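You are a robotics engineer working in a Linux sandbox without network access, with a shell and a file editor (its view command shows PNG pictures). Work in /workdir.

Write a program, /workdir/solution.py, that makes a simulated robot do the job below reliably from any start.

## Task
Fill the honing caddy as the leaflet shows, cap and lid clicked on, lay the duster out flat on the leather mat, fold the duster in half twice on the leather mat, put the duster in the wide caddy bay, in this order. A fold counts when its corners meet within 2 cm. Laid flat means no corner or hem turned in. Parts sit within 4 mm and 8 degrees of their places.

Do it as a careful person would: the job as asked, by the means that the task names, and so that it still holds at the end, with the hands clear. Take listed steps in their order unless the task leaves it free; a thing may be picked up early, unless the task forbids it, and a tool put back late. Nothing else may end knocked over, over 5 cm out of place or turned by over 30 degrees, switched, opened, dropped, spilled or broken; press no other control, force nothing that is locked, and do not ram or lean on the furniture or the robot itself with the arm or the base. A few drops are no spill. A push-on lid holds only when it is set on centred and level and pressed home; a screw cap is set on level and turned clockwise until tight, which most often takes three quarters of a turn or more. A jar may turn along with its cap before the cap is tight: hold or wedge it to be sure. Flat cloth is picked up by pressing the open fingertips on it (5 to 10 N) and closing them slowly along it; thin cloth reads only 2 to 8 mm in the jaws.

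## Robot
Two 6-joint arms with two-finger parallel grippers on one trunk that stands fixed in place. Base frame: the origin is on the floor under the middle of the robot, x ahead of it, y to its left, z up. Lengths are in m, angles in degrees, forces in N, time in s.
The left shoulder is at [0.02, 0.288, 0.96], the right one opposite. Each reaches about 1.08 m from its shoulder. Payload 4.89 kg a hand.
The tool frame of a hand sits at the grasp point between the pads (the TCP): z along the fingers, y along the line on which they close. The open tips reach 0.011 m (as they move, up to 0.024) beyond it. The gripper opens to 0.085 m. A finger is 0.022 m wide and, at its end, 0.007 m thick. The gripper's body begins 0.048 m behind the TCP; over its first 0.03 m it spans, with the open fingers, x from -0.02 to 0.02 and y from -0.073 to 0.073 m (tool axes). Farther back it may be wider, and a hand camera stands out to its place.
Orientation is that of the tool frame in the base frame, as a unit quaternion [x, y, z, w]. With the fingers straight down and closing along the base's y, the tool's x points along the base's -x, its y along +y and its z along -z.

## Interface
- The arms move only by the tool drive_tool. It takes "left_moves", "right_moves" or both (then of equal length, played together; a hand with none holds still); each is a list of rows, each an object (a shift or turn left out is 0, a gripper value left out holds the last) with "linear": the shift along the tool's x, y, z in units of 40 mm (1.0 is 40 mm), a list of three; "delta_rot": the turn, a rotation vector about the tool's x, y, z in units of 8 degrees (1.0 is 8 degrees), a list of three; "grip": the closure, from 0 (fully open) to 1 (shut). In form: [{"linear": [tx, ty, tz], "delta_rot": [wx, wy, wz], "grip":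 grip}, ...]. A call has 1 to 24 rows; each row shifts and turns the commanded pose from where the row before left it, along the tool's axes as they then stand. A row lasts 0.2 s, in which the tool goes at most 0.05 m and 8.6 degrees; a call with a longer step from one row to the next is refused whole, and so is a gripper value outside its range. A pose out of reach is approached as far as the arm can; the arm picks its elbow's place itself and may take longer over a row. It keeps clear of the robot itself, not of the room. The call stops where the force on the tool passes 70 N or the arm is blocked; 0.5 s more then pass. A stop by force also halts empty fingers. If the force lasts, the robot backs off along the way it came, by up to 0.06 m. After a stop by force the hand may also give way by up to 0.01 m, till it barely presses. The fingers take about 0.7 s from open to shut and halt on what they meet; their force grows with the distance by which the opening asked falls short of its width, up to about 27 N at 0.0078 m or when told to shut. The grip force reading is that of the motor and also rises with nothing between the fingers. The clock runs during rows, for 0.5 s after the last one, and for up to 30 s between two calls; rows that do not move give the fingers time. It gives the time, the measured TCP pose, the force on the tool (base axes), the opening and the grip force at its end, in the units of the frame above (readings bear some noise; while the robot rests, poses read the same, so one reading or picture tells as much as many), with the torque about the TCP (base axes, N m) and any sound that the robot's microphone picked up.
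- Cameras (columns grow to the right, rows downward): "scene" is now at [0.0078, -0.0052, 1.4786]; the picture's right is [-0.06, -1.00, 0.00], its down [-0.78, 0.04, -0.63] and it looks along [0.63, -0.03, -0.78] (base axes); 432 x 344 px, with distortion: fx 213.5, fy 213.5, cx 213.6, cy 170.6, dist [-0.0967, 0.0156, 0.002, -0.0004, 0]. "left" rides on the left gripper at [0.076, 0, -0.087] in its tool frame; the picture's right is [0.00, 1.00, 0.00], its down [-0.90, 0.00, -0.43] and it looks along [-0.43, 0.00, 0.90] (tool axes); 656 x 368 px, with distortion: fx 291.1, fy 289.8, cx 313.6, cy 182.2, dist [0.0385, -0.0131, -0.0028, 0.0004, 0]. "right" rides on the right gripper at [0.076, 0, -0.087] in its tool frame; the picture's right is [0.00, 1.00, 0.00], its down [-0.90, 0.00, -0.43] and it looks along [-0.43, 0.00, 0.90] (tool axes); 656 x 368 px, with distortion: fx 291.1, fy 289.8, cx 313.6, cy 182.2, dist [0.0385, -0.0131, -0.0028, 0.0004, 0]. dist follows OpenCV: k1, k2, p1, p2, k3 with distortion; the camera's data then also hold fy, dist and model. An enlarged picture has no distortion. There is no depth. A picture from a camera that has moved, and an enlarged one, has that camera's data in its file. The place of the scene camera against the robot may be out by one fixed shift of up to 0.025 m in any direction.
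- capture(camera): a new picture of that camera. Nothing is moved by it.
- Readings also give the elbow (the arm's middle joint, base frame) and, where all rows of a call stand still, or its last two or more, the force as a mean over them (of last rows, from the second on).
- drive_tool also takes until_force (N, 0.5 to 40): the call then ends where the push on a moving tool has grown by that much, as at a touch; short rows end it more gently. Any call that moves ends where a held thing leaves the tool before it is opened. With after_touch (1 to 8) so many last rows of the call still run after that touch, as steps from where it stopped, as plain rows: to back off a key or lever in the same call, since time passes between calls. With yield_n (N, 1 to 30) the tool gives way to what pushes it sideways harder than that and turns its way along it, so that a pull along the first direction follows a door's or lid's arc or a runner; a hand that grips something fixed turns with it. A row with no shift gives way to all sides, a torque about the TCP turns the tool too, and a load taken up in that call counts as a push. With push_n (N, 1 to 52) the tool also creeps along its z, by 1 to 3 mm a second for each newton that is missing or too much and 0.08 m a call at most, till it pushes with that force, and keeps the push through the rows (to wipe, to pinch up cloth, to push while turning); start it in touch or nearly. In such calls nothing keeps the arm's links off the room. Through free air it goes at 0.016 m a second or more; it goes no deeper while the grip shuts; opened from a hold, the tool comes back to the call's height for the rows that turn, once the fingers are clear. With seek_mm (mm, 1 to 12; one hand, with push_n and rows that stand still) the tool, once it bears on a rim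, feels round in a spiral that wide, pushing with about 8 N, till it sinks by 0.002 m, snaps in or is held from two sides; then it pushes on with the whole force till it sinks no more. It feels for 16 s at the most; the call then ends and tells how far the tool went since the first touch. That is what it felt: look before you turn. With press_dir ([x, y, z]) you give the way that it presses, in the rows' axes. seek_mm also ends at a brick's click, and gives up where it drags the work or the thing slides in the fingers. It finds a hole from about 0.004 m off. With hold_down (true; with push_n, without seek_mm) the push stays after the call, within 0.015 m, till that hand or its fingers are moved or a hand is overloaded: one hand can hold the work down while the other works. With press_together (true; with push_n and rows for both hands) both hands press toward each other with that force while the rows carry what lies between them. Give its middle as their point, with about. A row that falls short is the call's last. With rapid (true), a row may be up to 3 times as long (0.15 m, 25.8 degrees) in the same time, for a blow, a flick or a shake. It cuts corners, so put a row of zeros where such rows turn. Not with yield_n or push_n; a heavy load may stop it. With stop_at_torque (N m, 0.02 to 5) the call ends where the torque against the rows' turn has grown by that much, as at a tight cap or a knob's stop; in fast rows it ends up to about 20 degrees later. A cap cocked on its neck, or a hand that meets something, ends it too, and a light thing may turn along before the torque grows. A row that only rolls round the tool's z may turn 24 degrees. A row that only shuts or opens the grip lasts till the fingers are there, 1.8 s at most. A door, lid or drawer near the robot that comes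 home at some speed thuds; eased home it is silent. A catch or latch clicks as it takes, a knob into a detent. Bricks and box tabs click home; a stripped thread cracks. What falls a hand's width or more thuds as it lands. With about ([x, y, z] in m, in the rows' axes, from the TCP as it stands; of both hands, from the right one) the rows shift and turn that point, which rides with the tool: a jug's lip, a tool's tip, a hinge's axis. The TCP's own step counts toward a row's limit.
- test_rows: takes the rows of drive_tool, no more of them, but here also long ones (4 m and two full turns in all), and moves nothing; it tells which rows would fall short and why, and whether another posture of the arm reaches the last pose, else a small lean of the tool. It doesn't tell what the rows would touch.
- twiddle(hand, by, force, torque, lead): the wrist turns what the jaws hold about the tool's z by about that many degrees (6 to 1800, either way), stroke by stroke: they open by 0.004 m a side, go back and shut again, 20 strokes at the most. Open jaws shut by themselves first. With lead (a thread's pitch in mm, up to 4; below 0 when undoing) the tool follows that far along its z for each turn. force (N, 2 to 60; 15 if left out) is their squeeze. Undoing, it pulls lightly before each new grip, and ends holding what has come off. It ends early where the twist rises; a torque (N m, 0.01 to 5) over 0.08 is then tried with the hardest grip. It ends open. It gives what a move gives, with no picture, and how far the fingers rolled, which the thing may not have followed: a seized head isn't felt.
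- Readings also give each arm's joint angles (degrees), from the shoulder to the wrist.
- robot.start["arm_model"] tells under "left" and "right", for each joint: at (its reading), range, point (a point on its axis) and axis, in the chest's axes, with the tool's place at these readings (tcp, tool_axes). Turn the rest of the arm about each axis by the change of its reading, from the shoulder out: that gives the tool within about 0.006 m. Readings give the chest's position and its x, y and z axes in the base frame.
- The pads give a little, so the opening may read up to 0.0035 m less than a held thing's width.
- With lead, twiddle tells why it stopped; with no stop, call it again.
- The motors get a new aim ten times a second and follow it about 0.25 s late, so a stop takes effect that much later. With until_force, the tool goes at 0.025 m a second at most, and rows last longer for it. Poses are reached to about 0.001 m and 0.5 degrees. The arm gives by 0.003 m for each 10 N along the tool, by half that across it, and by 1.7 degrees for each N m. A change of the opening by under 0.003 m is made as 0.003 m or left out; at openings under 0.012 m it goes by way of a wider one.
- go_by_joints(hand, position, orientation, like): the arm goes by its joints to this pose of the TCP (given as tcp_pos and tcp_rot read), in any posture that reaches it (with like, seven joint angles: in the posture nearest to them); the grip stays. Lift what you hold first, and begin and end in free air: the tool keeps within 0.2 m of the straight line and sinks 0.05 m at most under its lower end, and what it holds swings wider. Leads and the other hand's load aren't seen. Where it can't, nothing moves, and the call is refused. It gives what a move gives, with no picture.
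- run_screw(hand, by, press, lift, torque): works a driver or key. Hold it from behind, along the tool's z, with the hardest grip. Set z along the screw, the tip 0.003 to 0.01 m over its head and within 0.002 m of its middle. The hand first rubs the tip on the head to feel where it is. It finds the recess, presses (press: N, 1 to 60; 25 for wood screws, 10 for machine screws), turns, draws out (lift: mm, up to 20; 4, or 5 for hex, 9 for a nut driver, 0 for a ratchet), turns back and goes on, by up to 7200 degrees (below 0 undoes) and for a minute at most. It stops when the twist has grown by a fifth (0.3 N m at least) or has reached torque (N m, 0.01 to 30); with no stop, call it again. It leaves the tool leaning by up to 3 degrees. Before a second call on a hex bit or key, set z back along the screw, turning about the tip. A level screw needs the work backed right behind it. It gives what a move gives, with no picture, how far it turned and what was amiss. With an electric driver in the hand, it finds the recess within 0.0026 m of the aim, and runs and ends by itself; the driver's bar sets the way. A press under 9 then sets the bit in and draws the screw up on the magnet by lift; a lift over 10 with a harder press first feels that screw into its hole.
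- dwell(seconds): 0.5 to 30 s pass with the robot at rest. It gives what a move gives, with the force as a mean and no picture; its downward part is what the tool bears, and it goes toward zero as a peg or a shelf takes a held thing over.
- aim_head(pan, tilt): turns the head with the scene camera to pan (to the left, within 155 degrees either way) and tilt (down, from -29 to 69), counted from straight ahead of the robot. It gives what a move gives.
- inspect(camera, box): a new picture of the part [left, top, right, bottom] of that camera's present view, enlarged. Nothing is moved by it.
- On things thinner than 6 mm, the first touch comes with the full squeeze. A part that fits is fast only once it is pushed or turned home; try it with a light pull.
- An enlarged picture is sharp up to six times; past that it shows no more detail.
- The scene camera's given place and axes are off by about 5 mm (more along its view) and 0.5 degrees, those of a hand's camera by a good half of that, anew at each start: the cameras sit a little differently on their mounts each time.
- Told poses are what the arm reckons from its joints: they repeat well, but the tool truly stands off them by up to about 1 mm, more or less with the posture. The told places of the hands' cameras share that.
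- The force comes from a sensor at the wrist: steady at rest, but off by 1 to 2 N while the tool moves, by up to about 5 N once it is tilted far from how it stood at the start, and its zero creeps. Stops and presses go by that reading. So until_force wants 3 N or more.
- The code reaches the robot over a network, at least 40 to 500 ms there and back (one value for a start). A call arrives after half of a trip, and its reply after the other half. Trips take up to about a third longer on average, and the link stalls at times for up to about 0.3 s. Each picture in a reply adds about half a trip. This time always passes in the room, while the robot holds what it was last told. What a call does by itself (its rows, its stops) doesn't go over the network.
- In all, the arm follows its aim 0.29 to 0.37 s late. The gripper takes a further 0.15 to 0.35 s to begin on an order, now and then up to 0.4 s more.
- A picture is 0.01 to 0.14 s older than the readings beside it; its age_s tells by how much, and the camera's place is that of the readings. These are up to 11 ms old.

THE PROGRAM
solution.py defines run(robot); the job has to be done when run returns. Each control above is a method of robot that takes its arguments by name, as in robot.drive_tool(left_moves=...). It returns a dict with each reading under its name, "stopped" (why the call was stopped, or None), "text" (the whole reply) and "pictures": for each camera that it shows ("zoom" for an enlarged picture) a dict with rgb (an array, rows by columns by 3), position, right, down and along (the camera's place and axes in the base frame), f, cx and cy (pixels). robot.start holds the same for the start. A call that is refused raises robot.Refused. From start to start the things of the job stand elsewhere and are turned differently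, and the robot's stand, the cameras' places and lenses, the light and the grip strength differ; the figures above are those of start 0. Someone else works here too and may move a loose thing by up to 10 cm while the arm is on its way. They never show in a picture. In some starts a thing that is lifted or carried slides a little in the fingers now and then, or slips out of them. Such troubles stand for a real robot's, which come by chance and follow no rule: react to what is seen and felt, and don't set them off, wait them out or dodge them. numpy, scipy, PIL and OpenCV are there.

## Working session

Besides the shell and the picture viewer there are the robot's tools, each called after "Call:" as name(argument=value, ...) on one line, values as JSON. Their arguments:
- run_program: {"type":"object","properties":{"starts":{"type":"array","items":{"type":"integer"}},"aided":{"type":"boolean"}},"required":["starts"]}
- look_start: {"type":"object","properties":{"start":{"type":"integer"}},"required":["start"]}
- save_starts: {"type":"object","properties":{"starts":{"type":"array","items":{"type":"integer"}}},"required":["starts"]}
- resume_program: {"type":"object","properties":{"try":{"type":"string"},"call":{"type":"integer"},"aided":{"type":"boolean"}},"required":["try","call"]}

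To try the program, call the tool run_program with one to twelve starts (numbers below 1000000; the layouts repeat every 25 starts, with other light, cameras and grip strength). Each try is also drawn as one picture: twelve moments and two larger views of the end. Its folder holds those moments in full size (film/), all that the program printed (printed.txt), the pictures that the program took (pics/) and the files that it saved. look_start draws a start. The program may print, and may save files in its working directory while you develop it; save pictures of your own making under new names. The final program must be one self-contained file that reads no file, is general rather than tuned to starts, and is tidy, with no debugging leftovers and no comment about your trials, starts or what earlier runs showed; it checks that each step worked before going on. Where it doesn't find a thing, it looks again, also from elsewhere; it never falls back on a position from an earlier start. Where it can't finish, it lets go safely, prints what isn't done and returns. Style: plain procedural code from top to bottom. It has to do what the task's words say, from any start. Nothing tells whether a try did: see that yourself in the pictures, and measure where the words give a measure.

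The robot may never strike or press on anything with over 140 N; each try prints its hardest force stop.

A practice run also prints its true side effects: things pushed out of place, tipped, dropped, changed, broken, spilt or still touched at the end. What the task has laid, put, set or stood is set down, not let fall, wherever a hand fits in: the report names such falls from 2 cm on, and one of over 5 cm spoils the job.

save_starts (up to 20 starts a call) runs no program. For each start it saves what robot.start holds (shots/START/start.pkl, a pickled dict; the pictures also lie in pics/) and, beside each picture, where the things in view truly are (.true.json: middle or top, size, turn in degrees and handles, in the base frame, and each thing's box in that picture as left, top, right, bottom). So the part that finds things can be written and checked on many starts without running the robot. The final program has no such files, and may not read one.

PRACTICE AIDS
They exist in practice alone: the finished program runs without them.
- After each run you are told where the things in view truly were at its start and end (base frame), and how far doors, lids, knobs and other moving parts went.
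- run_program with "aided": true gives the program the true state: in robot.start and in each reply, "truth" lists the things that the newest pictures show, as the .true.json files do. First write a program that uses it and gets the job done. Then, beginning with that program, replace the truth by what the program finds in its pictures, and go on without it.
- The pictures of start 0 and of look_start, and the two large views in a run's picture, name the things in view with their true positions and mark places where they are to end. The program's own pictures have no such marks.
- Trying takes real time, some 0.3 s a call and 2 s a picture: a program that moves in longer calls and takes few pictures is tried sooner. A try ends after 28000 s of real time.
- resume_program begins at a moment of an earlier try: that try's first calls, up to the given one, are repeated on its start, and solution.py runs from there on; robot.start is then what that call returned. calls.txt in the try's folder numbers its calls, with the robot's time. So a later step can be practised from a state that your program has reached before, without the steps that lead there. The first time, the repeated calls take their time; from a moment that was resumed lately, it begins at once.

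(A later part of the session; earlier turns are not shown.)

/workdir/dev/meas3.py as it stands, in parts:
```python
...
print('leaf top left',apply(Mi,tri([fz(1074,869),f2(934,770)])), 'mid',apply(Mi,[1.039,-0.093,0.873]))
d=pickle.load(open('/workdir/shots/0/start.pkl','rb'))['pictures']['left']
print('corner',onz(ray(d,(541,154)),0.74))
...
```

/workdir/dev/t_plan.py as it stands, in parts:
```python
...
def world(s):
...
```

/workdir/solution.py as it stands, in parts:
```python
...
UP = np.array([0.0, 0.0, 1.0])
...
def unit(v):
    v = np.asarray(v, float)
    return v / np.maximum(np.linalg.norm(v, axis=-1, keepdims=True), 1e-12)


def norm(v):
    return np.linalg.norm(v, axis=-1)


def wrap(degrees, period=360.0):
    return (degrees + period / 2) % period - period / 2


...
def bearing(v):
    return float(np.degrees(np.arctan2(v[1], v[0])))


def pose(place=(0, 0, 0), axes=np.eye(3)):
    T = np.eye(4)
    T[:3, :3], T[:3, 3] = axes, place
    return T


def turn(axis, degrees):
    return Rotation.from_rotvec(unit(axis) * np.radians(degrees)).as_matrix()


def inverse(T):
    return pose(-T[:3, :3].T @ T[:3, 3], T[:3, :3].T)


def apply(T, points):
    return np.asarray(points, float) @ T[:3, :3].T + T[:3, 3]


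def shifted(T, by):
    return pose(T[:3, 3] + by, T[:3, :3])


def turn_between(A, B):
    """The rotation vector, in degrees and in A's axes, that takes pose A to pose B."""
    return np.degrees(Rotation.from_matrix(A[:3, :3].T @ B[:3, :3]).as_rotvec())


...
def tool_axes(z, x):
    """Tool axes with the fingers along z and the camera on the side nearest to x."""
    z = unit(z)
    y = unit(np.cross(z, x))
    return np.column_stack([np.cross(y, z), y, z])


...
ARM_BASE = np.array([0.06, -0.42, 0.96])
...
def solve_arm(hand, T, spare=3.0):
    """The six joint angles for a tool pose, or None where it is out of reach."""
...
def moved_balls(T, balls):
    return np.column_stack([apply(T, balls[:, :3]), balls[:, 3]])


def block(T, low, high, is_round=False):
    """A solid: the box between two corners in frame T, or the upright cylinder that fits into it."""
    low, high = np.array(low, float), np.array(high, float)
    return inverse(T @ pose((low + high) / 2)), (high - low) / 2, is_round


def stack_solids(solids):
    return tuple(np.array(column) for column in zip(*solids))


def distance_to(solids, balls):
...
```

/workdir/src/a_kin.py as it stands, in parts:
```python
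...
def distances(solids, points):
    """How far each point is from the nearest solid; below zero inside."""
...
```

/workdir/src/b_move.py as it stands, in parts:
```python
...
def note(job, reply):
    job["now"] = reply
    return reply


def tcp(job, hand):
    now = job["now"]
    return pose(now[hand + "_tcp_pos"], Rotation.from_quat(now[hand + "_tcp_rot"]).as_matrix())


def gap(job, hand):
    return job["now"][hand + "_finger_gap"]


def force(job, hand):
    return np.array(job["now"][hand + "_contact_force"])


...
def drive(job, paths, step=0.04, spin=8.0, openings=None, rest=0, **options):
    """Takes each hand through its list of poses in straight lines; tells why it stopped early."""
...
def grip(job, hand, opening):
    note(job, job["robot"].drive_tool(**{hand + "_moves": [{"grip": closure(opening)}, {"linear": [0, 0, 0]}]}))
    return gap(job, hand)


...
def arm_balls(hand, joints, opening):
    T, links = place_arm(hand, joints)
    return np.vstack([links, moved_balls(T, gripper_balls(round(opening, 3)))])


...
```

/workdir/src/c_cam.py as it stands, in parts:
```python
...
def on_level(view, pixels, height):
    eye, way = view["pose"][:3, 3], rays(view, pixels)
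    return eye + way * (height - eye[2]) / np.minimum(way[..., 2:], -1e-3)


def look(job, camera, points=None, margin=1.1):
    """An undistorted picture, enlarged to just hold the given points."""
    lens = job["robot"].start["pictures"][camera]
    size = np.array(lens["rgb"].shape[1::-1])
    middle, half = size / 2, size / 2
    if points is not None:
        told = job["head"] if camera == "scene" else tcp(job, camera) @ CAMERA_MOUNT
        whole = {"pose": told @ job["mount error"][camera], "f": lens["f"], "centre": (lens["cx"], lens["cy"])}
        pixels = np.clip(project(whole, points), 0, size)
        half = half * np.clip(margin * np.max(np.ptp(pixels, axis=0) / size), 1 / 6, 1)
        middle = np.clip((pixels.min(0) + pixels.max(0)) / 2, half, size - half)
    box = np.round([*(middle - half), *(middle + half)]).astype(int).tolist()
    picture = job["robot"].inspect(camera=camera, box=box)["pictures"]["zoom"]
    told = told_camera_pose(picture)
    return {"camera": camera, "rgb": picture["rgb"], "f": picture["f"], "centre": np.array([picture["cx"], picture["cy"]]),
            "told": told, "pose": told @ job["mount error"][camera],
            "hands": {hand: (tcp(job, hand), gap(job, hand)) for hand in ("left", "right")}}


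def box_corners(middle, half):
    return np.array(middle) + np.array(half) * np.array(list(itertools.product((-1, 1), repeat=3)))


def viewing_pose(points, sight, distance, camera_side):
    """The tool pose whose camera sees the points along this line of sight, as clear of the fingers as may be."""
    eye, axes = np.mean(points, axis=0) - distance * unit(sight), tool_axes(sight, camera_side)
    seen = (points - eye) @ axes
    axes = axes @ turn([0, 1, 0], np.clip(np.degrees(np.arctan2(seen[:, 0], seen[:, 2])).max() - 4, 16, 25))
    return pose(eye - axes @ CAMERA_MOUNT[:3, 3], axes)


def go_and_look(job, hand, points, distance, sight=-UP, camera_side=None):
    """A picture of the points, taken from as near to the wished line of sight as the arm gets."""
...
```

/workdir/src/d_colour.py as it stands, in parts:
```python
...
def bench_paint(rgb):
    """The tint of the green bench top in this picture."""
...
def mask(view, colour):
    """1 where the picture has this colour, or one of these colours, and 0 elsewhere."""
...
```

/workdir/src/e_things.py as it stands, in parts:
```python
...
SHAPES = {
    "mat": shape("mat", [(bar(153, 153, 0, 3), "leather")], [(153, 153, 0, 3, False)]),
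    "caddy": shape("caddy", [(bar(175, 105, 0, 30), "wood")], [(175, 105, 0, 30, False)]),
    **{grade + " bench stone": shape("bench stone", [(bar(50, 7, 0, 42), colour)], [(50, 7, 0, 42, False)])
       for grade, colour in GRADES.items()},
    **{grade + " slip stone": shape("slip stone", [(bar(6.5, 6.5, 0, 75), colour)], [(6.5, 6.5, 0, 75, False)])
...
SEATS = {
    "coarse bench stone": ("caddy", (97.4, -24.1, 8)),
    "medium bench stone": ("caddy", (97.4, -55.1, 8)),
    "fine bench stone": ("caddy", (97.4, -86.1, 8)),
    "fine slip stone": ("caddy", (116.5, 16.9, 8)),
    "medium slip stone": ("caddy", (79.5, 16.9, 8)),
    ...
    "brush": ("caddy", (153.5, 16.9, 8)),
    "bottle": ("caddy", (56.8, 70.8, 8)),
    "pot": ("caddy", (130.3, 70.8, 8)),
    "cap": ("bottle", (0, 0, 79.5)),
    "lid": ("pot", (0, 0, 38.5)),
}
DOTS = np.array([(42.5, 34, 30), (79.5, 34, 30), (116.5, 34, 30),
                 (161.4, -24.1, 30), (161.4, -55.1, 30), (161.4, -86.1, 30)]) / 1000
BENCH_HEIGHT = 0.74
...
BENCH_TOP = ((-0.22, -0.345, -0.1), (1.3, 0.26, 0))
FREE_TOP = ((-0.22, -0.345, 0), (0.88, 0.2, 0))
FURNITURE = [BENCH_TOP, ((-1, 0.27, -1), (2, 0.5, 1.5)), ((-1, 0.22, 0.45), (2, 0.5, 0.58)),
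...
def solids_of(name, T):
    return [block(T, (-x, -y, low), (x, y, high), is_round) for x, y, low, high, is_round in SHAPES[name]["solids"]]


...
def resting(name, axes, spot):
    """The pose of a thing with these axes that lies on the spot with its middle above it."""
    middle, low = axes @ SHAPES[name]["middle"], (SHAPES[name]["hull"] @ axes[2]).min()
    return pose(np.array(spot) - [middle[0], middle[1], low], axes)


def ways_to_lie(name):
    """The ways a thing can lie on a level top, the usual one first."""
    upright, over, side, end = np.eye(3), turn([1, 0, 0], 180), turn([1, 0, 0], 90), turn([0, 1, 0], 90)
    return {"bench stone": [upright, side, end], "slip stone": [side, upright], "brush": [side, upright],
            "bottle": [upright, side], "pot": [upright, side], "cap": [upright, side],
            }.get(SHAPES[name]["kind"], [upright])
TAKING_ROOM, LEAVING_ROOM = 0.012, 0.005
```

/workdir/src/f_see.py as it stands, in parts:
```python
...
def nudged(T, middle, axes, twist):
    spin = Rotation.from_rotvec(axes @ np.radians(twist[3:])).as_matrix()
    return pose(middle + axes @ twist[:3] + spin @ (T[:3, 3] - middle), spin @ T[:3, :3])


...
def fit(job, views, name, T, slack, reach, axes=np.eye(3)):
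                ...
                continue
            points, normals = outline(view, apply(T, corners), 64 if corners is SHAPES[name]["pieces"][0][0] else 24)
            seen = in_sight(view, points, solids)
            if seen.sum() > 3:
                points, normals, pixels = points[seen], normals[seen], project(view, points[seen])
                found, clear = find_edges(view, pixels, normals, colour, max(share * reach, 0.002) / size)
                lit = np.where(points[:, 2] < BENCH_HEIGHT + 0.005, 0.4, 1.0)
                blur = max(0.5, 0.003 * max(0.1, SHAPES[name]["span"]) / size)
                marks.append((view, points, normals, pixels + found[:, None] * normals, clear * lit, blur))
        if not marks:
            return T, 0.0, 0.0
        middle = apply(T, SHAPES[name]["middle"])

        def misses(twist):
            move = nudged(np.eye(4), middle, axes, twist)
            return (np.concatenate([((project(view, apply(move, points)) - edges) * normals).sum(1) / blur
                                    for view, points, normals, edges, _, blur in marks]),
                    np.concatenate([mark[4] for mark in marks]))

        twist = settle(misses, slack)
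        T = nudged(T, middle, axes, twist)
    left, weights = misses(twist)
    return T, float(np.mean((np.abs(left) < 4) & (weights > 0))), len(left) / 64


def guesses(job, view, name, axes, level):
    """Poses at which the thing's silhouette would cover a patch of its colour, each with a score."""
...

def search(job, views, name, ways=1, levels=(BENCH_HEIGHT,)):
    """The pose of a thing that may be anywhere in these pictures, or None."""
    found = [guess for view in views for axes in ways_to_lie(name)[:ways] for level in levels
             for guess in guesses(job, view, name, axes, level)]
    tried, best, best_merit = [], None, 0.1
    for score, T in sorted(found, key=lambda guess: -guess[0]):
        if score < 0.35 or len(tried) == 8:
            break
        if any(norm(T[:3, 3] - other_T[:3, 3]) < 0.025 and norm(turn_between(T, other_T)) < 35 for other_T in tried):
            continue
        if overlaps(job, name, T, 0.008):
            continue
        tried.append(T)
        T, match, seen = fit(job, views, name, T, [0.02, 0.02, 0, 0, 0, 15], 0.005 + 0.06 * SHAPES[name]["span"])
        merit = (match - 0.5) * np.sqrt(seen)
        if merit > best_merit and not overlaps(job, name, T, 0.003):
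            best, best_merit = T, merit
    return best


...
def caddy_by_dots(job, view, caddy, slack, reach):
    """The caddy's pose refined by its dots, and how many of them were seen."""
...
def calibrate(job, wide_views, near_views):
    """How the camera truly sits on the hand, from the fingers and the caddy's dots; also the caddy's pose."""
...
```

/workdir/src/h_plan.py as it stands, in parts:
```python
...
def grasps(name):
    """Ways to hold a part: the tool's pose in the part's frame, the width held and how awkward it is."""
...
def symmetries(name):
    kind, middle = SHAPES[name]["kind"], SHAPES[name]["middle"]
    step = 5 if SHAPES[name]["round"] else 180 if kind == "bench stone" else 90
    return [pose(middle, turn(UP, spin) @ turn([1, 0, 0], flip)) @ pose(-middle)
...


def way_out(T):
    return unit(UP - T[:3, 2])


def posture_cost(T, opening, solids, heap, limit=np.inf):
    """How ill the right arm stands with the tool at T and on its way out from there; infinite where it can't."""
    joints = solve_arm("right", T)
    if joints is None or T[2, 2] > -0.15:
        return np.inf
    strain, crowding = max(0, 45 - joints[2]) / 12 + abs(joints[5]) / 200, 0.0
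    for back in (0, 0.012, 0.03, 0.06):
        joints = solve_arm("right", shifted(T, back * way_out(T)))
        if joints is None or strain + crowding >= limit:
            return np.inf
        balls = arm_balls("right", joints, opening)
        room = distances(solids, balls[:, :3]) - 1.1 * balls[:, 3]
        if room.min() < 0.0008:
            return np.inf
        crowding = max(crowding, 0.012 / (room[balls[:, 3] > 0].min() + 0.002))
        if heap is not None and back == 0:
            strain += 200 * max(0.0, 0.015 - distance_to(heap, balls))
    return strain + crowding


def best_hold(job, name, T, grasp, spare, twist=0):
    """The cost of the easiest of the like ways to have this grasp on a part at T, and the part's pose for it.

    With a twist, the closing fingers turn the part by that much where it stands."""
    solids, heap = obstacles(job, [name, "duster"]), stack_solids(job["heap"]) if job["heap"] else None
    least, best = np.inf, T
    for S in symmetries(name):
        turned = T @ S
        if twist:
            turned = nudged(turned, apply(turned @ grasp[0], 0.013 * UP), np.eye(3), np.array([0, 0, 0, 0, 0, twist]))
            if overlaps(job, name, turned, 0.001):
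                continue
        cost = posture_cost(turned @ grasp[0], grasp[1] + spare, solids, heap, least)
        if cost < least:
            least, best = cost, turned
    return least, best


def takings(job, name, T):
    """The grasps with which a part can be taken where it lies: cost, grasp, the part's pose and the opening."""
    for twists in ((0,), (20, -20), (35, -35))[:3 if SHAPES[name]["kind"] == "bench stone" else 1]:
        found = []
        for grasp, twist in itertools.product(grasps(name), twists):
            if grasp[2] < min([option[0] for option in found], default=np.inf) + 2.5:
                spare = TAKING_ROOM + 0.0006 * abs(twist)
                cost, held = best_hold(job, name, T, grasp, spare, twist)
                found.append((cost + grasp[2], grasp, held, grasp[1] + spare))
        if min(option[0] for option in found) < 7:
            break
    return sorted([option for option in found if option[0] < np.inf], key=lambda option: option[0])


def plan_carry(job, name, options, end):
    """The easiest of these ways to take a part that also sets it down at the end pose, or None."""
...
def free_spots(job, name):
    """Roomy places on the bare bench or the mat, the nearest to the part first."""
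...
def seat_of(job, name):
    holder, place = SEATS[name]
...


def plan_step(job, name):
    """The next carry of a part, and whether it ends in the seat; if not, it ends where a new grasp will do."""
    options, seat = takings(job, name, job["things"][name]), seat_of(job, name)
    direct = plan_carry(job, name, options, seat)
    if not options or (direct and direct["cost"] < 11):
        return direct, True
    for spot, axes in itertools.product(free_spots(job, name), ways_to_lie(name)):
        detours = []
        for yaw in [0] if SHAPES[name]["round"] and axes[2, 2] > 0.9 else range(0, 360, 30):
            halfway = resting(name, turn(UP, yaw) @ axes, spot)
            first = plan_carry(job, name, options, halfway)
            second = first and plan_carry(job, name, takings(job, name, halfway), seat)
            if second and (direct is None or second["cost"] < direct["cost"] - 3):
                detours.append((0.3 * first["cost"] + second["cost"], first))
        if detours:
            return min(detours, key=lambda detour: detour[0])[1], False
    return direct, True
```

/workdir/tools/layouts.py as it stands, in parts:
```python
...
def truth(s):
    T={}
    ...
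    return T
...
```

```bash
cd /workdir && python - <<'EOF'
s=open('src/h_plan.py').read()
old=s[s.index('def way_out'):s.index('def best_hold')]
new='''def posture_cost(T, opening, solids, heap, limit=np.inf):
    """How ill the right arm stands with the tool at T; infinite where it can't get there from above."""
    joints = solve_arm("right", T)
    if joints is None or T[2, 2] > -0.15:
        return np.inf
    cost = max(0, 45 - joints[2]) / 12 + abs(joints[5]) / 200
    if cost >= limit or solve_arm("right", shifted(T, 0.06 * UP)) is None:
        return np.inf
    balls = arm_balls("right", joints, opening)
    room = distances(solids, balls[:, :3]) - 1.1 * balls[:, 3]
    if room.min() < 0.0008:
        return np.inf
    if heap is not None:
        cost += 200 * max(0.0, 0.015 - distance_to(heap, balls))
    return cost + 0.012 / (room[balls[:, 3] > 0].min() + 0.002)


'''
s=s.replace(old,new)
s=s.replace('''def plan_step(job, name):''','''def plan_aside(job, name):
    """A carry that sets a part down as it stands, on a free spot within easy reach."""
    options, axes = takings(job, name, job["things"][name]), job["things"][name][:3, :3]
    plans = (plan_carry(job, name, options, resting(name, axes, spot)) for spot in free_spots(job, name))
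    return next(filter(None, plans), None)


def plan_step(job, name):''')
open('src/h_plan.py','w').write(s)

s=open('src/e_things.py').read()
s=s.replace('''    "bottle": ("caddy", (56.8, 70.8, 8)),
    "pot": ("caddy", (130.3, 70.8, 8)),
    "cap": ("bottle", (0, 0, 79.5)),
    "lid": ("pot", (0, 0, 38.5)),
''','''    "pot": ("caddy", (130.3, 70.8, 8)),
    "bottle": ("caddy", (56.8, 70.8, 8)),
    "lid": ("pot", (0, 0, 38.5)),
    "cap": ("bottle", (0, 0, 79.5)),
''').replace("FREE_TOP = ((-0.22, -0.345, 0), (0.88, 0.2, 0))","FREE_TOP = ((-0.22, -0.35, 0), (0.88, 0.2, 0))")
open('src/e_things.py','w').write(s)

s=open('src/c_cam.py').read()
s=s.replace('''    return {"camera": camera, "rgb": picture["rgb"], "f"''','''    if camera not in job["paint"]:
        job["paint"][camera] = bench_paint(picture["rgb"])
    return {"camera": camera, "rgb": picture["rgb"].astype(np.float32), "paint": job["paint"][camera],
            "f"''').replace(".max() - 4, 16, 25))",".max() - 4, 16, 30))")
open('src/c_cam.py','w').write(s)

s=open('src/f_see.py').read()
s=s.replace('''                marks.append((view, points, normals, pixels + found[:, None] * normals, clear * lit, blur))''','''                marks.append((view, points, normals, pixels + found[:, None] * normals, clear * lit, blur, lit))''')
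s=s.replace("for view, points, normals, edges, _, blur in marks]","for view, points, normals, edges, _, blur, _ in marks]")
s=s.replace('''    return T, float(np.mean((np.abs(left) < 4) & (weights > 0))), len(left) / 64''','''    match = np.average((np.abs(left) < 4) & (weights > 0), weights=np.concatenate([mark[6] for mark in marks]))
    return T, float(match), len(left) / 64''')
s=s.replace('''def search(job, views, name, ways=1, levels=(BENCH_HEIGHT,)):
    """The pose of a thing that may be anywhere in these pictures, or None."""
    found = [guess for view in views for axes in ways_to_lie(name)[:ways] for level in levels
             for guess in guesses(job, view, name, axes, level)]
''','''def search(job, views, name, ways=None, levels=None, hunch=None):
    """The pose of a thing that may be anywhere in these pictures, or None."""
    levels = levels or [job["bench"][2, 3] if "bench" in job else BENCH_HEIGHT]
    found = [guess for view in views for axes in ways or ways_to_lie(name)[:1] for level in levels
             for guess in guesses(job, view, name, axes, level)] + ([] if hunch is None else [(1, hunch)])
''')
open('src/f_see.py','w').write(s)
EOF
cat > src/g_survey.py <<'EOF'


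# ---------------------------------------------------------------- looking round

REST = {"left": pose((0.33, 0.36, 1.03), tool_axes(-UP, (-1, 0, 0))),
        "right": pose((0.45, -0.6, 1.05), tool_axes(-UP, (-1, 0, 0)))}


def set_bench(job, mat, toward):
    """The mat lies square on the bench, which runs from it toward this bearing."""
    job["things"]["mat"] = job["bench"] = pose(mat[:3, 3], turn(UP, toward + wrap(bearing(mat[:, 0]) - toward, 90)))


def find_bench(job):
    """Finds the mat and the caddy with the head's camera."""
    drive(job, {hand: [T] for hand, T in REST.items()})
    pan, tilt = job["now"]["head pan, tilt"]
    for aside, down in ((0, 0), (20, 0), (-20, 0), (0, -15)):
        if aside or down:
            note(job, job["robot"].aim_head(pan=pan + aside, tilt=tilt + down))
        view = look(job, "scene")
        job["head"] = view["told"]
        mat = search(job, [view], "mat")
        if mat is not None:
            view = look(job, "scene", box_corners(mat[:3, 3] + [0, -0.15, 0], (0.3, 0.45, 0)))
            mat = search(job, [view], "mat", hunch=mat)
        caddy = search(job, [view], "caddy")
        if mat is not None and caddy is not None:
            set_bench(job, mat, bearing(caddy[:3, 3] - mat[:3, 3]))
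            job["things"]["caddy"] = caddy
            return True
    return False


def survey(job, places=(0, 0.22, 0.45, 0.68), slant=0.2):
    """Pictures of the bench top from above."""
    heap, bench = job["heap"], job["bench"]
    drive(job, {"right": [shifted(tcp(job, "right"), max(0.0, bench[2, 3] + 0.15 - tcp(job, "right")[2, 3]) * UP)]})
    job["heap"] = [block(bench, FREE_TOP[0], np.array(FREE_TOP[1]) + 0.11 * UP)]
    views = [go_and_look(job, "right", apply(bench, box_corners((u, -0.15, 0.02), (0.24, 0.2, 0.02))), 0.47,
                         slant * bench[:3, 1] - UP) for u in places]
    job["heap"] = heap
    return [view for view in views if view]


def move_caddy(job, caddy):
    """Notes a new pose of the caddy, and of all that sits in it."""
    move = caddy @ inverse(job["things"]["caddy"])
    for name in ["caddy", *job["seated"]]:
        job["things"][name] = move @ job["things"][name]


def find_caddy(job, views):
    caddy = search(job, views, "caddy", hunch=job["things"]["caddy"])
    if caddy is None:
        return False
    caddy, count = max((caddy_by_dots(job, view, caddy @ pose(axes=turn(UP, end)), [0.01, 0.01, 0, 0, 0, 2], 0.011)
                        for view in views for end in (0, 180)), key=lambda found: found[1])
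    if count >= 3:
        move_caddy(job, caddy)
    return count >= 3


def cloth_patch(view):
    """The largest patch of the duster's colour in the picture."""
    yellow = cv2.morphologyEx(mask(view, "yellow"), cv2.MORPH_OPEN, np.ones((3, 3)))
    patches, count = ndimage.label(cv2.morphologyEx(yellow, cv2.MORPH_CLOSE, np.ones((5, 5))))
    return ndimage.binary_fill_holes(patches == 1 + np.argmax(np.bincount(patches.ravel(), minlength=2)[1:]))


def note_heap(job, view):
    """Notes the room that the duster takes, strip by strip."""
    pixels = np.argwhere(cloth_patch(view))[::3, ::-1]
    points = apply(inverse(job["bench"]), on_level(view, pixels, job["bench"][2, 3] + 0.012))
    strips = [points[points[:, 1] // 0.03 == k] for k in np.unique(points[:, 1] // 0.03)]
    job["heap"] = [block(job["bench"], [*strip.min(0)[:2], 0], [*strip.max(0)[:2], 0.05]) for strip in strips]


def find_parts(job, views, fallen=()):
    """Looks for every part that isn't seated yet; those that may have fallen also in other ways and places."""
    loose = [name for name in SEATS if name not in job["seated"]]
    for name in loose:
        T, match, seen = fit(job, views, name, job["things"][name], LYING, 0.005) if name in job["things"] else (None, 0, 1)
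        if match > 0.8:
            job["things"][name] = T
        elif seen > 0.5:
            job["things"].pop(name, None)
    level = job["bench"][2, 3]
    for name in loose:
        if name not in job["things"]:
            T = None if name in fallen else search(job, views, name)
            if T is None:
                T = search(job, views, name, ways_to_lie(name), [level, level + 0.008, level + 0.03])
            if T is not None:
                job["things"][name] = T


def get_to_know(job):
    """Finds the bench, the caddy and the parts, and how the right hand's camera sits."""
    if not find_bench(job):
        return False
    along, back = job["bench"][:3, 0], job["bench"][:3, 1]
    for slant in (0.2, 0.35, 0.05):
        views = survey(job, slant=slant)
        if not find_caddy(job, views):
            continue
        dots = apply(job["things"]["caddy"], box_corners(DOTS.mean(0) + [-0.02, -0.015, 0], (0.075, 0.075, 0)))
        near = [go_and_look(job, "right", dots, 0.27, sight - UP, side)
                for sight, side in ((0.6 * back, -back), (0.6 * along, -along), (-0.1 * back, back - 0.3 * along))]
        error, caddy = calibrate(job, views, [view for view in near if view])
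        job["mount error"]["right"], job["things"]["caddy"] = error, caddy
        views = [dict(view, pose=view["told"] @ error) for view in views]
        mat = search(job, views, "mat", levels=[caddy[2, 3]])
        if mat is not None:
            set_bench(job, mat, bearing(along))
            note_heap(job, views[0])
            find_parts(job, views)
            return True
    return False
EOF
echo 'LYING = [0.01, 0.01, 0, 0, 0, 8]' >> src/e_things.py
cat > src/i_parts.py <<'EOF'


# ---------------------------------------------------------------- handling the parts

def likest(name, T, like):
    """Of the poses that look the same as T, the one nearest to another pose."""
    if SHAPES[name]["round"]:
        return pose(T[:3, 3], tool_axes(T[:3, 2], like[:3, 0]))
    return min((T @ S for S in symmetries(name)), key=lambda same: norm(turn_between(same, like)))


def apart(name, A, B):
    """How far any point of a thing moves between two poses."""
    return float(norm(apply(A, SHAPES[name]["hull"]) - apply(B, SHAPES[name]["hull"])).max())


def lower(job, by, limit, step):
    """Goes straight down till the push has grown to the limit; tells why it stopped early."""
    return drive(job, {"right": [shifted(tcp(job, "right"), -by * UP)]}, step=step, until_force=limit)


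def lift(job, hand, by, **options):
    return drive(job, {hand: [shifted(tcp(job, hand), by * UP)]}, **options)


def settle_at(job, goal, step=0.01):
    for _ in range(3):
        stopped = drive(job, {"right": [goal]}, step=step)
        if stopped or (norm(tcp(job, "right")[:3, 3] - goal[:3, 3]) < 0.0004 and norm(turn_between(tcp(job, "right"), goal)) < 0.3):
            break


def holding(job, plan):
    return abs(gap(job, "right") - plan["width"] + 0.0015) < 0.0045


def take(job, name, plan):
    """Takes a part up and gives its pose in the hand, or None where it isn't where it was or isn't held."""
    known, goal = job["things"][name], plan["from"] @ plan["grasp"]
    if not travel(job, "right", shifted(goal, 0.06 * UP), plan["opening"], rest=2):
        return None
    hull = apply(known, SHAPES[name]["hull"])
    view = look(job, "right", np.vstack([hull + way for way in 0.02 * np.vstack([np.eye(3), -np.eye(3)])]), 1.0)
    found = search(job, [view], name, [known[:3, :3]], [hull[:, 2].min()], hunch=known)
    if found is None or apart(name, likest(name, found, known), known) > 0.012:
        del job["things"][name]
        return None
    job["things"][name] = found = likest(name, found, known)
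    goal = found @ inverse(known) @ goal
    drive(job, {"right": [shifted(goal, 0.05 * UP)]})
    drive(job, {"right": [goal]}, step=0.005, until_force=5)
    if abs(tcp(job, "right")[2, 3] - goal[2, 3]) < 0.003:
        grip(job, "right", 0)
    off = inverse(tcp(job, "right")) @ goal
    if not holding(job, plan):
        grip(job, "right", plan["opening"])
    lift(job, "right", 0.05, step=0.015)
    del job["things"][name]
    return pose(off[:3, 3] * [1, 0, 1]) @ inverse(plan["grasp"]) if holding(job, plan) else None


def held_as_seen(job, view, name, held):
    """The part's pose in the hand, corrected where the picture shows that it has slid."""
    hand = tcp(job, "right")
    firm, firm_match, _ = fit(job, [view], name, hand @ held, [0.0003, 0.0001, 0.0003, 0.1, 0.1, 0.1], 0.003, hand[:3, :3])
    slid, slid_match, _ = fit(job, [view], name, hand @ held, [0.004, 0.0001, 0.004, 0.1, 4, 0.1], 0.014, hand[:3, :3])
    return inverse(hand) @ (slid if slid_match > firm_match + 0.05 else firm)


def refresh_seat(job, view, name):
    """Refines the places of the caddy and of what takes the part; tells whether they are still there."""
    caddy, count = caddy_by_dots(job, view, job["things"]["caddy"], [0.0015, 0.0015, 0.0004, 0, 0, 0.4], 0.005)
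    if count < 2:
        _, match, seen = fit(job, [view], "caddy", caddy, [0.001, 0.001, 0, 0, 0, 0.3], 0.004)
        if seen > 0.1 and match < 0.4:
            return False
    move_caddy(job, caddy)
    return True


def insert(job, name, held, seat):
    """Lowers a part into its hole, giving way to the rim; tells whether it got to the floor."""
    goal = seat @ inverse(held)
    settle_at(job, shifted(goal, 0.026 * UP))
    free = force(job, "right")
    for _ in range(4):
        lower(job, tcp(job, "right")[2, 3] - goal[2, 3] + 0.001, 4, 0.0025)
        push = (force(job, "right") - free) * [1, 1, 0]
        if tcp(job, "right")[2, 3] - goal[2, 3] < 0.004:
            return True
        if norm(push) < 0.7:
            break
        drive(job, {"right": [shifted(tcp(job, "right"), 0.003 * UP + 0.001 * unit(push))]})
    return False


def press_on(job, name, held, seat):
    """Presses a cap or lid home; tells whether it clicked."""
    goal = seat @ inverse(held)
    settle_at(job, shifted(goal, (SHAPES[SEATS[name][0]]["height"] - SEATS[name][1][2] / 1000 + 0.003) * UP))
    job["heard"] = []
    lower(job, tcp(job, "right")[2, 3] - goal[2, 3] + 0.001, 4, 0.002)
    lower(job, 0.014, 26, 0.0015)
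    return any("click" in sound for sound in job["heard"])


def set_down(job, name, held, spot):
    goal = spot @ inverse(held)
    drive(job, {"right": [shifted(goal, 0.008 * UP)]}, step=0.01)
    lower(job, 0.011, 3, 0.002)
    return True


def let_go(job, plan):
    lift(job, "right", 0.0005)
    grip(job, "right", plan["width"] + LEAVING_ROOM)
    lift(job, "right", 0.06, step=0.015, rest=1)


def carry(job, name, plan, to_seat):
    """Takes a part up and puts it where the plan says; then looks how it has come to lie."""
    held = take(job, name, plan)
    if held is None:
        return
    load = moved_balls(held, np.pad(SHAPES[name]["hull"], ((0, 0), (0, 1))))
    place = set_down if not to_seat else insert if SEATS[name][0] == "caddy" else press_on
    end, placed = plan["to"], False
    for _ in range(3):
        if not travel(job, "right", shifted(end @ inverse(held), 0.038 * UP), load=load, rest=2) or not holding(job, plan):
            break
        shown = apply(tcp(job, "right") @ held, SHAPES[name]["hull"])
        view = look(job, "right", np.vstack([shown, apply(job["things"]["caddy"], DOTS)]) if to_seat else shown, 1.25)
        held = held_as_seen(job, view, name, held)
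        if to_seat:
            job["things"][name] = tcp(job, "right") @ held
            still_there = refresh_seat(job, view, name)
            del job["things"][name]
            if not still_there and not find_caddy(job, [look(job, "right")]):
                break
            end = likest(name, seat_of(job, name), end)
            if not still_there:
                continue
        placed = place(job, name, held, end)
        if placed:
            break
        lift(job, "right", 0.012, step=0.006)
    if not holding(job, plan):
        return
    if not placed:
        return
    let_go(job, plan)
    view = look(job, "right", np.vstack([apply(end, SHAPES[name]["hull"]), apply(job["things"]["caddy"], DOTS)][:1 + to_seat]), 1.3)
    job["things"][name] = end
    if to_seat:
        job["seated"].append(name)
        refresh_seat(job, view, name)
    found, match, seen = fit(job, [view], name, job["things"][name], [0.002, 0.002, 0.0003, 0.3, 0.3, 1], 0.005)


def seat_part(job, name):
    for attempt in range(4):
        if name not in job["things"]:
            find_parts(job, survey(job, slant=(0.2, 0.4, 0.0)[attempt % 3]), [name])
            continue
        plan, to_seat = plan_step(job, name)
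        if plan is None:
            return False
        carry(job, name, plan, to_seat)
        if name in job["seated"]:
            return True
        if holding(job, plan):
            return False
    return False


def foreseen(job, upto, caddy):
    """The job as it will stand, with the caddy at this pose, when all parts before the named one are seated."""
    later = dict(job, things=dict(job["things"], caddy=caddy))
    for name in itertools.takewhile(lambda name: name != upto, SEATS):
        later["things"][name] = seat_of(later, name)
    return later


def fetch_early(job, name):
    """Brings a far part nearer now if the parts that stand in the caddy later would bar the way to it."""
    if name in job["things"]:
        later = foreseen(job, "pot", job["things"]["caddy"])
        plan = plan_carry(later, name, takings(later, name, job["things"][name]), seat_of(later, name))
        plan = plan_aside(job, name) if plan is None or plan["cost"] > 8 else None
        if plan:
            carry(job, name, plan, False)


def wells_cost(job, caddy):
    """How hard it will be to get at the pot's well with the caddy at this pose."""
    later = {name: foreseen(job, name, caddy) for name in ("pot", "lid")}
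    return max(min(grasp[2] + best_hold(later[name], name, seat_of(later[name], name), grasp, LEAVING_ROOM)[0]
                   for grasp in grasps(name)[:8]) for name in later)


def swing_caddy(job):
    """Where the wells are out of easy reach, draws that end of the caddy a little nearer by a seated stone."""
    caddy, handle = job["things"]["caddy"], "fine bench stone"
    pivot = caddy[:3, 3] - 0.16 * job["bench"][:3, 0]
    for angle in (0, 6, 10, 14):
        swing = nudged(np.eye(4), pivot, np.eye(3), np.array([0, 0, 0, 0, 0, -angle]))
        if wells_cost(job, swing @ caddy) < 4:
            break
    if angle == 0:
        return
    job["things"]["caddy"] = swing @ caddy
    in_the_way = [name for name in SEATS if name in job["things"] and name not in job["seated"] and distances(
        stack_solids(solids_of("caddy", swing @ caddy)), apply(job["things"][name], SHAPES[name]["hull"])).min() < 0.02]
    heap, job["heap"], job["things"]["caddy"] = job["heap"], job["heap"] + solids_of("caddy", swing @ caddy), caddy
    for name in in_the_way:
        plan = plan_aside(job, name)
        if plan:
            carry(job, name, plan, False)
    job["heap"] = heap
    options = takings(job, handle, job["things"][handle], 0.005)
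    if options:
        hold = options[0][2] @ options[0][1][0]
        if travel(job, "right", shifted(hold, 0.03 * UP), 0.019) and not drive(job, {"right": [hold]}, step=0.005, until_force=5):
            grip(job, "right", 0)
            drive(job, {"right": [swing @ hold]}, step=0.005, until_force=30)
            let_go(job, {"width": 0.014})
            move_caddy(job, swing @ caddy)
    find_caddy(job, survey(job, [0.45]))


def fill_caddy(job):
    for name in SEATS:
        if name == "fine slip stone":
            for far in sorted(("bottle", "pot"), key=lambda far: norm(job["things"].get(far, np.eye(4))[:3, 3] - ARM_BASE)):
                fetch_early(job, far)
        if name == "pot":
            swing_caddy(job)
        if not seat_part(job, name):
            return False
    return True
EOF
sed -i 's/^def takings(job, name, T):/def takings(job, name, T, room=TAKING_ROOM):/; s/spare = TAKING_ROOM + 0.0006/spare = room + 0.0006/' src/h_plan.py
python - <<'EOF'
import pickle
d=pickle.load(open('/workdir/shots/0/start.pkl','rb')); print([k for k in d])
s=open('/workdir/src/b_move.py').read()
s=s.replace('''    job["now"] = reply
''','''    job["now"] = reply
    job["heard"].append(reply["text"].lower())
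''')
open('/workdir/src/b_move.py','w').write(s)
EOF
cat > src/z_run.py <<'EOF'


# ---------------------------------------------------------------- the job

def new_job(robot):
    return {"robot": robot, "now": robot.start, "things": {}, "seated": [], "heap": [], "paint": {}, "heard": [],
            "mount error": {camera: np.eye(4) for camera in ("left", "right", "scene")}}


def run(robot):
    job = new_job(robot)
    if not get_to_know(job):
        print("Not done: the caddy and the mat weren't found.")
    elif not fill_caddy(job):
        print("Not done:", ", ".join(name for name in SEATS if name not in job["seated"]))
EOF
cat > dev/hook.py <<'EOF'


# ---- development hooks
import pickle, time, sys, traceback
np.set_printoptions(suppress=True, precision=1, linewidth=200)
_t0 = time.time(); _depth = [0]; _R = []
def log(*a):
    with open('log.txt', 'a') as f: print('#%d' % (_R[0].n if _R else 0), ' ' * _depth[0] + ' '.join(str(x) for x in a), file=f)
def mm(v): return (np.array(v) * 1000).round(1)
class Spy:
    def __init__(self, robot):
        self.r = robot; self.start = robot.start; self.Refused = robot.Refused; self.truth = {}; self.n = 0; self.see(robot.start); _R[:] = [self]
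        if len(self.start.get('pictures') or {}) < 3:
            self.start = dict(robot.dwell(seconds=0.5)); self.start['pictures'] = {c: robot.capture(camera=c)['pictures'][c] for c in ('scene', 'left', 'right')}
    def see(self, reply):
        for t in reply.get('truth') or []: self.truth[t['name']] = t
    def __getattr__(self, name):
        def call(**k):
            self.n += 1
            r = getattr(self.r, name)(**k); self.see(r)
            extra = [l for l in r['text'].split('\n') if l and not l.startswith(('time', 'left_', 'right_', 'chest', 'head', 'left joints', 'right joints', 'taken')) and 'times; it has' not in l]
            extra = ' | '.join(extra).replace("the force on the tool changed by as much as was asked; the commanded pose now lies on the row's line, as far along as the tool got", 'touch').replace('; the commanded pose is now the measured one', '')[:250]
            if name != 'inspect':
                hs = [h for h in ('left', 'right') if h + '_moves' in k]
                log('.', r.get('time'), {a: b for a, b in k.items() if 'moves' not in a and b}, *['%s%d %s F%s g%.1f' % (h[0], len(k[h + '_moves']), mm(r[h + '_tcp_pos']), np.array(r[h + '_contact_force']), 1000 * r[h + '_finger_gap']) for h in hs], ('!! ' + extra) if extra else '')
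            return r
        return call
_look = look
def look(job, camera, points=None, margin=1.1):
    v = _look(job, camera, points, margin)
    r = job['robot']; v['n'] = r.n
    with open('views.pkl', 'ab') as f:
        pickle.dump(dict({k: x for k, x in v.items() if k in ('camera', 'f', 'centre', 'told', 'pose', 'hands', 'n', 'paint')}, truth=dict(r.truth), by=[sys._getframe(k).f_code.co_name for k in (1, 2)],
                         job={k: (dict(x) if isinstance(x, dict) else x) for k, x in job.items() if k not in ('robot', 'now', 'heard')}, now={k: x for k, x in job['now'].items() if k not in ('pictures', 'truth', 'arm_model')}), f)
    return v
def traced(name, show=None):
    if name not in globals(): return
    f = globals()[name]
    def g(*a, **k):
        if show is None: log('>', name, *[x for x in a if isinstance(x, str)])
        _depth[0] += 1; t = time.process_time()
        try: r = f(*a, **k)
        finally: _depth[0] -= 1
        try: log('<', name, show(r, *a, **k) if show else (r if isinstance(r, (bool, np.bool_, str, type(None))) else 'ok'), '(%.0fs cpu)' % (time.process_time() - t) if time.process_time() - t > 2 else '')
        except Exception as e: log('< show failed', name, repr(e))
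        return r
    globals()[name] = g
def _tl(T): j = solve_arm('right', T, 0); return '%d/b%d/r%d' % (np.degrees(np.arccos(-T[2, 2].clip(-1, 1))) + .5, j[2], j[5])
def _d(A, B): return '%s %s' % (mm(B[:3, 3] - A[:3, 3]), A[:3, :3] @ turn_between(A, B))
for _n in ('seat_part', 'take', 'insert', 'press_on', 'set_down', 'swing_caddy', 'fetch_early', 'survey', 'find_bench', 'get_to_know', 'find_caddy', 'put_aside', 'check_seat', 'check_caddy', 'lay_out', 'fold', 'stow', 'spread'): traced(_n)
traced('plan_step', lambda r, *a: r[0] and '%s cost %.1f %s -> %s' % (r[1], r[0]['cost'], _tl(r[0]['from'] @ r[0]['grasp']), _tl(r[0]['to'] @ r[0]['grasp'])))
traced('held_as_seen', lambda r, job, view, name, held: _d(held, r))
traced('caddy_by_dots', lambda r, job, view, c, *a: '%d dots %s' % (r[1], _d(c @ pose(DOTS.mean(0)), r[0] @ pose(DOTS.mean(0)))))
traced('calibrate', lambda r, *a: '%s z %.1f' % (_d(np.eye(4), r[0]), r[1][2, 3] * 1000))
traced('find_parts', lambda r, job, *a: 'missing %s' % [n for n in SEATS if n not in job['things']])
_fit = fit
def fit(job, views, name, T, *a, **k):
    r = _fit(job, views, name, T, *a, **k); by = sys._getframe(1).f_code.co_name
    if by not in ('search', 'find_parts'): log('fit', by, name, _d(T, r[0]), 'match %.2f seen %.2f' % r[1:])
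    return r
_travel = travel
def travel(*a, **k):
    r = _travel(*a, **k)
    if not r: log('!! travel failed', a[1], mm(a[2][:3, 3]))
    return r
_run = run
def run(robot):
    robot = Spy(robot)
    try: (globals().get('experiment') or _run)(robot)
    except Exception: print(traceback.format_exc()[-700:]); log(traceback.format_exc())
    print('calls', robot.n, 'real', round(time.time() - _t0), 'cpu', round(time.process_time()))
EOF
cat > tools/build.sh <<'EOF'
#!/bin/bash
# build.sh [dev files...] ; no args = clean
cd /workdir; cat src/*.py "$@" > solution.py; python -c "
import ast;exec(compile(open('solution.py').read(),'s','exec'),{})"; python -m pyflakes solution.py 2>/dev/null | grep -v redefinition | head
EOF
chmod +x tools/build.sh; tools/build.sh dev/hook.py; cat > /tmp/e.py <<'EOF'
import sys; sys.path.insert(0,'dev')
from t_plan import *
for s in (0,17,18,20,9,3,21,6):
    job=world(s); c=job['things']['caddy']; pivot=c[:3,3]-.16*job['bench'][:3,0]; t=time.time()
    for n in('bottle','pot'): job['things'].pop(n)
    print(s,[round(wells_cost(job,nudged(np.eye(4),pivot,np.eye(3),np.array([0,0,0,0,0,-a]))@c),1) for a in(0,6,10,14,17)],time.time()-t)
EOF
python /tmp/e.py
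```

```text
['stopped', 'text', 'time', 'left_tcp_pos', 'left_tcp_rot', 'left_contact_force', 'left_ft_torque', 'left_finger_gap', 'left_grasp_force', 'left_joint angles', 'left_elbow', 'right_tcp_pos', 'right_tcp_rot', 'right_contact_force', 'right_ft_torque', 'right_finger_gap', 'right_grasp_force', 'right_joint angles', 'right_elbow', 'chest position', 'chest axes', 'head pan, tilt', 'pictures', 'arm_model']
0 [np.float64(3.3), np.float64(2.4), np.float64(1.9), np.float64(1.6), np.float64(1.4)] 2.634174108505249
17 [np.float64(4.3), np.float64(2.8), np.float64(2.3), np.float64(1.7), np.float64(1.5)] 2.0232279300689697
18 [np.float64(3.5), np.float64(2.6), np.float64(2.1), np.float64(1.6), np.float64(1.5)] 2.240516424179077
20 [np.float64(6.6), np.float64(3.6), np.float64(2.8), np.float64(2.3), np.float64(1.8)] 1.5289742946624756
9 [inf, np.float64(5.3), np.float64(3.4), np.float64(2.6), np.float64(2.3)] 1.2188642024993896
3 [inf, np.float64(5.7), np.float64(3.8), np.float64(2.9), np.float64(2.3)] 0.8345489501953125
21 [inf, np.float64(6.6), np.float64(5.0), np.float64(3.4), np.float64(2.7)] 0.8049907684326172
6 [inf, inf, inf, np.float64(6.5), np.float64(5.3)] 0.568892240524292
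```

```bash
cd /workdir && sed -i 's/pivot = caddy\[:3, 3\] - 0.16/pivot = caddy[:3, 3] - 0.135/; s/for angle in (0, 6, 10, 14):/for angle in (0, 7, 12, 17):/' src/i_parts.py && tools/build.sh dev/hook.py
```

```text
(no output)
```

Call:
run_program(starts=[0,3,7], aided=true)

```text
start 0: the program ran to its end; ended at 302 s after 203 calls; force stops 0; side effects: none; picture: runs/015_start0/film.png
truly, at the start (base frame, m): honing caddy middle [0.845, -0.231, 0.755], turned -42.0 degrees; coarse bench stone middle [0.736, -0.326, 0.761], turned -47.0 degrees; coarse slip stone middle [0.796, -0.433, 0.746], turned 0.0 degrees; medium bench stone middle [0.613, -0.2, 0.761], turned -38.0 degrees; medium slip stone middle [0.698, -0.377, 0.746], turned -135.0 degrees; fine bench stone middle [0.939, -0.603, 0.761], turned -161.0 degrees; fine slip stone middle [0.623, -0.312, 0.746], turned -135.0 degrees; brass wire brush middle [0.87, -0.542, 0.746], turned -129.0 degrees; honing oil bottle middle [1.028, -0.412, 0.79], turned 98.0 degrees; polishing paste pot middle [1.102, -0.459, 0.764], turned 71.0 degrees; nozzle cap middle [0.577, -0.114, 0.754], turned -62.0 degrees; paste pot lid middle [0.487, -0.163, 0.746], turned 53.0 degrees; duster middle [0.421, -0.048, 0.754], its own corners [[0.529, -0.089, 0.749], [0.482, -0.117, 0.744], [0.306, -0.001, 0.741], [0.477, 0.046, 0.741]], 41% lying open; leather mat top [0.651, 0.092, 0.743], turned -45.0 degrees; wide caddy bay top [0.79, -0.182, 0.748], turned -42.0 degrees
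truly, at the end (base frame, m): honing caddy middle [0.845, -0.231, 0.755], turned -42.0 degrees; coarse bench stone middle [0.901, -0.314, 0.769], turned -42.0 degrees; coarse slip stone middle [0.887, -0.247, 0.785], turned -42.0 degrees; medium bench stone middle [0.879, -0.337, 0.769], turned -43.0 degrees; medium slip stone middle [0.914, -0.272, 0.785], turned -42.0 degrees; fine bench stone middle [0.858, -0.36, 0.769], turned 138.0 degrees; fine slip stone middle [0.942, -0.296, 0.785], turned -42.0 degrees; brass wire brush middle [0.969, -0.323, 0.802], turned 48.0 degrees; honing oil bottle middle [1.028, -0.412, 0.79], turned 98.0 degrees; polishing paste pot middle [0.68, -0.275, 0.762], turned 138.0 degrees; nozzle cap middle [0.577, -0.114, 0.754], turned -62.0 degrees; paste pot lid middle [0.487, -0.163, 0.746], turned 53.0 degrees; duster middle [0.421, -0.048, 0.754], its own corners [[0.529, -0.089, 0.749], [0.482, -0.117, 0.744], [0.306, -0.001, 0.741], [0.477, 0.046, 0.741]], 41% lying open; leather mat top [0.651, 0.092, 0.743], turned -45.0 degrees; wide caddy bay top [0.79, -0.182, 0.748], turned -42.0 degrees; yoke wing nut middle [1.167, -0.658, 0.886], turned -45.0 degrees
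Not done: pot, bottle, lid, cap
calls 203 real 553 cpu 32

start 3: the program ran to its end; ended at 424 s after 242 calls; force stops 0; side effects: caddy paste lid is still touched; picture: runs/015_start3/film.png
truly, at the start (base frame, m): honing caddy middle [0.903, -0.193, 0.755], turned -47.0 degrees; coarse bench stone middle [0.779, -0.276, 0.761], turned -46.0 degrees; coarse slip stone middle [0.856, -0.391, 0.746], turned 0.0 degrees; medium bench stone middle [0.69, -0.197, 0.761], turned -41.0 degrees; medium slip stone middle [0.752, -0.324, 0.746], turned -135.0 degrees; fine bench stone middle [0.873, -0.358, 0.761], turned -46.0 degrees; fine slip stone middle [0.663, -0.233, 0.746], turned 0.0 degrees; brass wire brush middle [0.96, -0.434, 0.746], turned -139.0 degrees; honing oil bottle middle [1.024, -0.451, 0.79], turned 156.0 degrees; polishing paste pot middle [1.1, -0.368, 0.764], turned -112.0 degrees; nozzle cap middle [0.669, -0.046, 0.754], turned -24.0 degrees; paste pot lid middle [0.584, -0.115, 0.746], turned -23.0 degrees; duster middle [0.492, 0.023, 0.754], its own corners [[0.6, -0.018, 0.749], [0.553, -0.046, 0.744], [0.377, 0.07, 0.741], [0.547, 0.117, 0.741]], 41% lying open; leather mat top [0.721, 0.163, 0.743], turned -45.0 degrees; wide caddy bay top [0.853, -0.139, 0.748], turned -47.0 degrees
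truly, at the end (base frame, m): honing caddy middle [0.882, -0.21, 0.755], turned -58.0 degrees; coarse bench stone middle [0.912, -0.305, 0.769], turned -58.0 degrees; coarse slip stone middle [0.918, -0.237, 0.785], turned -58.0 degrees; medium bench stone middle [0.886, -0.321, 0.769], turned -58.0 degrees; medium slip stone middle [0.937, -0.268, 0.785], turned -58.0 degrees; fine bench stone middle [0.859, -0.337, 0.769], turned -58.0 degrees; fine slip stone middle [0.957, -0.3, 0.785], turned 32.0 degrees; brass wire brush middle [0.977, -0.332, 0.802], turned 32.0 degrees; honing oil bottle middle [0.971, -0.221, 0.798], turned -173.0 degrees; polishing paste pot middle [1.011, -0.284, 0.772], turned -83.0 degrees; nozzle cap middle [0.669, -0.046, 0.754], turned -24.0 degrees; paste pot lid middle [1.011, -0.284, 0.795], turned -5.0 degrees; duster middle [0.492, 0.023, 0.754], its own corners [[0.6, -0.018, 0.749], [0.553, -0.046, 0.744], [0.377, 0.07, 0.741], [0.547, 0.117, 0.741]], 41% lying open; leather mat top [0.721, 0.163, 0.743], turned -45.0 degrees; wide caddy bay top [0.843, -0.147, 0.748], turned -58.0 degrees; honing caddy leaflet middle [1.083, -0.026, 0.873], turned -41.0 degrees
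Not done: lid, cap
calls 242 real 762 cpu 18

start 7: the program ran to its end; ended at 290 s after 185 calls; force stops 0; side effects: caddy paste is still touched; picture: runs/015_start7/film.png
truly, at the start (base frame, m): honing caddy middle [0.82, -0.248, 0.755], turned -45.0 degrees; coarse bench stone middle [0.715, -0.364, 0.761], turned 139.0 degrees; coarse slip stone middle [0.827, -0.453, 0.746], turned 0.0 degrees; medium bench stone middle [0.625, -0.253, 0.761], turned -45.0 degrees; medium slip stone middle [0.675, -0.413, 0.746], turned 0.0 degrees; fine bench stone middle [1.03, -0.47, 0.761], turned -110.0 degrees; fine slip stone middle [0.581, -0.275, 0.746], turned -135.0 degrees; brass wire brush middle [0.964, -0.428, 0.746], turned -114.0 degrees; honing oil bottle middle [0.928, -0.566, 0.79], turned 1.0 degrees; polishing paste pot middle [1.078, -0.358, 0.764], turned 71.0 degrees; nozzle cap middle [0.489, -0.133, 0.754], turned 66.0 degrees; paste pot lid middle [0.564, -0.153, 0.746], turned -6.0 degrees; duster middle [0.391, -0.041, 0.755], its own corners [[0.502, -0.069, 0.749], [0.451, -0.095, 0.743], [0.271, -0.013, 0.741], [0.428, 0.066, 0.741]], 42% lying open; leather mat top [0.651, 0.092, 0.743], turned -45.0 degrees; wide caddy bay top [0.768, -0.196, 0.748], turned -45.0 degrees
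truly, at the end (base frame, m): honing caddy middle [0.82, -0.248, 0.755], turned -45.0 degrees; coarse bench stone middle [0.872, -0.333, 0.769], turned 135.0 degrees; coarse slip stone middle [0.861, -0.266, 0.785], turned 45.0 degrees; medium bench stone middle [0.849, -0.355, 0.769], turned -45.0 degrees; medium slip stone middle [0.888, -0.291, 0.785], turned -45.0 degrees; fine bench stone middle [0.828, -0.376, 0.769], turned -45.0 degrees; fine slip stone middle [0.914, -0.318, 0.785], turned -44.0 degrees; brass wire brush middle [0.94, -0.344, 0.802], turned 46.0 degrees; honing oil bottle middle [0.928, -0.566, 0.79], turned 1.0 degrees; polishing paste pot middle [0.957, -0.28, 0.806], turned -19.0 degrees; nozzle cap middle [0.489, -0.133, 0.754], turned 66.0 degrees; paste pot lid middle [0.564, -0.153, 0.746], turned -6.0 degrees; duster middle [0.391, -0.041, 0.755], its own corners [[0.502, -0.069, 0.749], [0.451, -0.095, 0.743], [0.271, -0.013, 0.741], [0.428, 0.066, 0.741]], 42% lying open; leather mat top [0.651, 0.092, 0.743], turned -45.0 degrees; wide caddy bay top [0.768, -0.196, 0.748], turned -45.0 degrees; honing caddy leaflet middle [1.033, -0.093, 0.873], turned -44.0 degrees
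Not done: pot, bottle, lid, cap
calls 185 real 516 cpu 15
```

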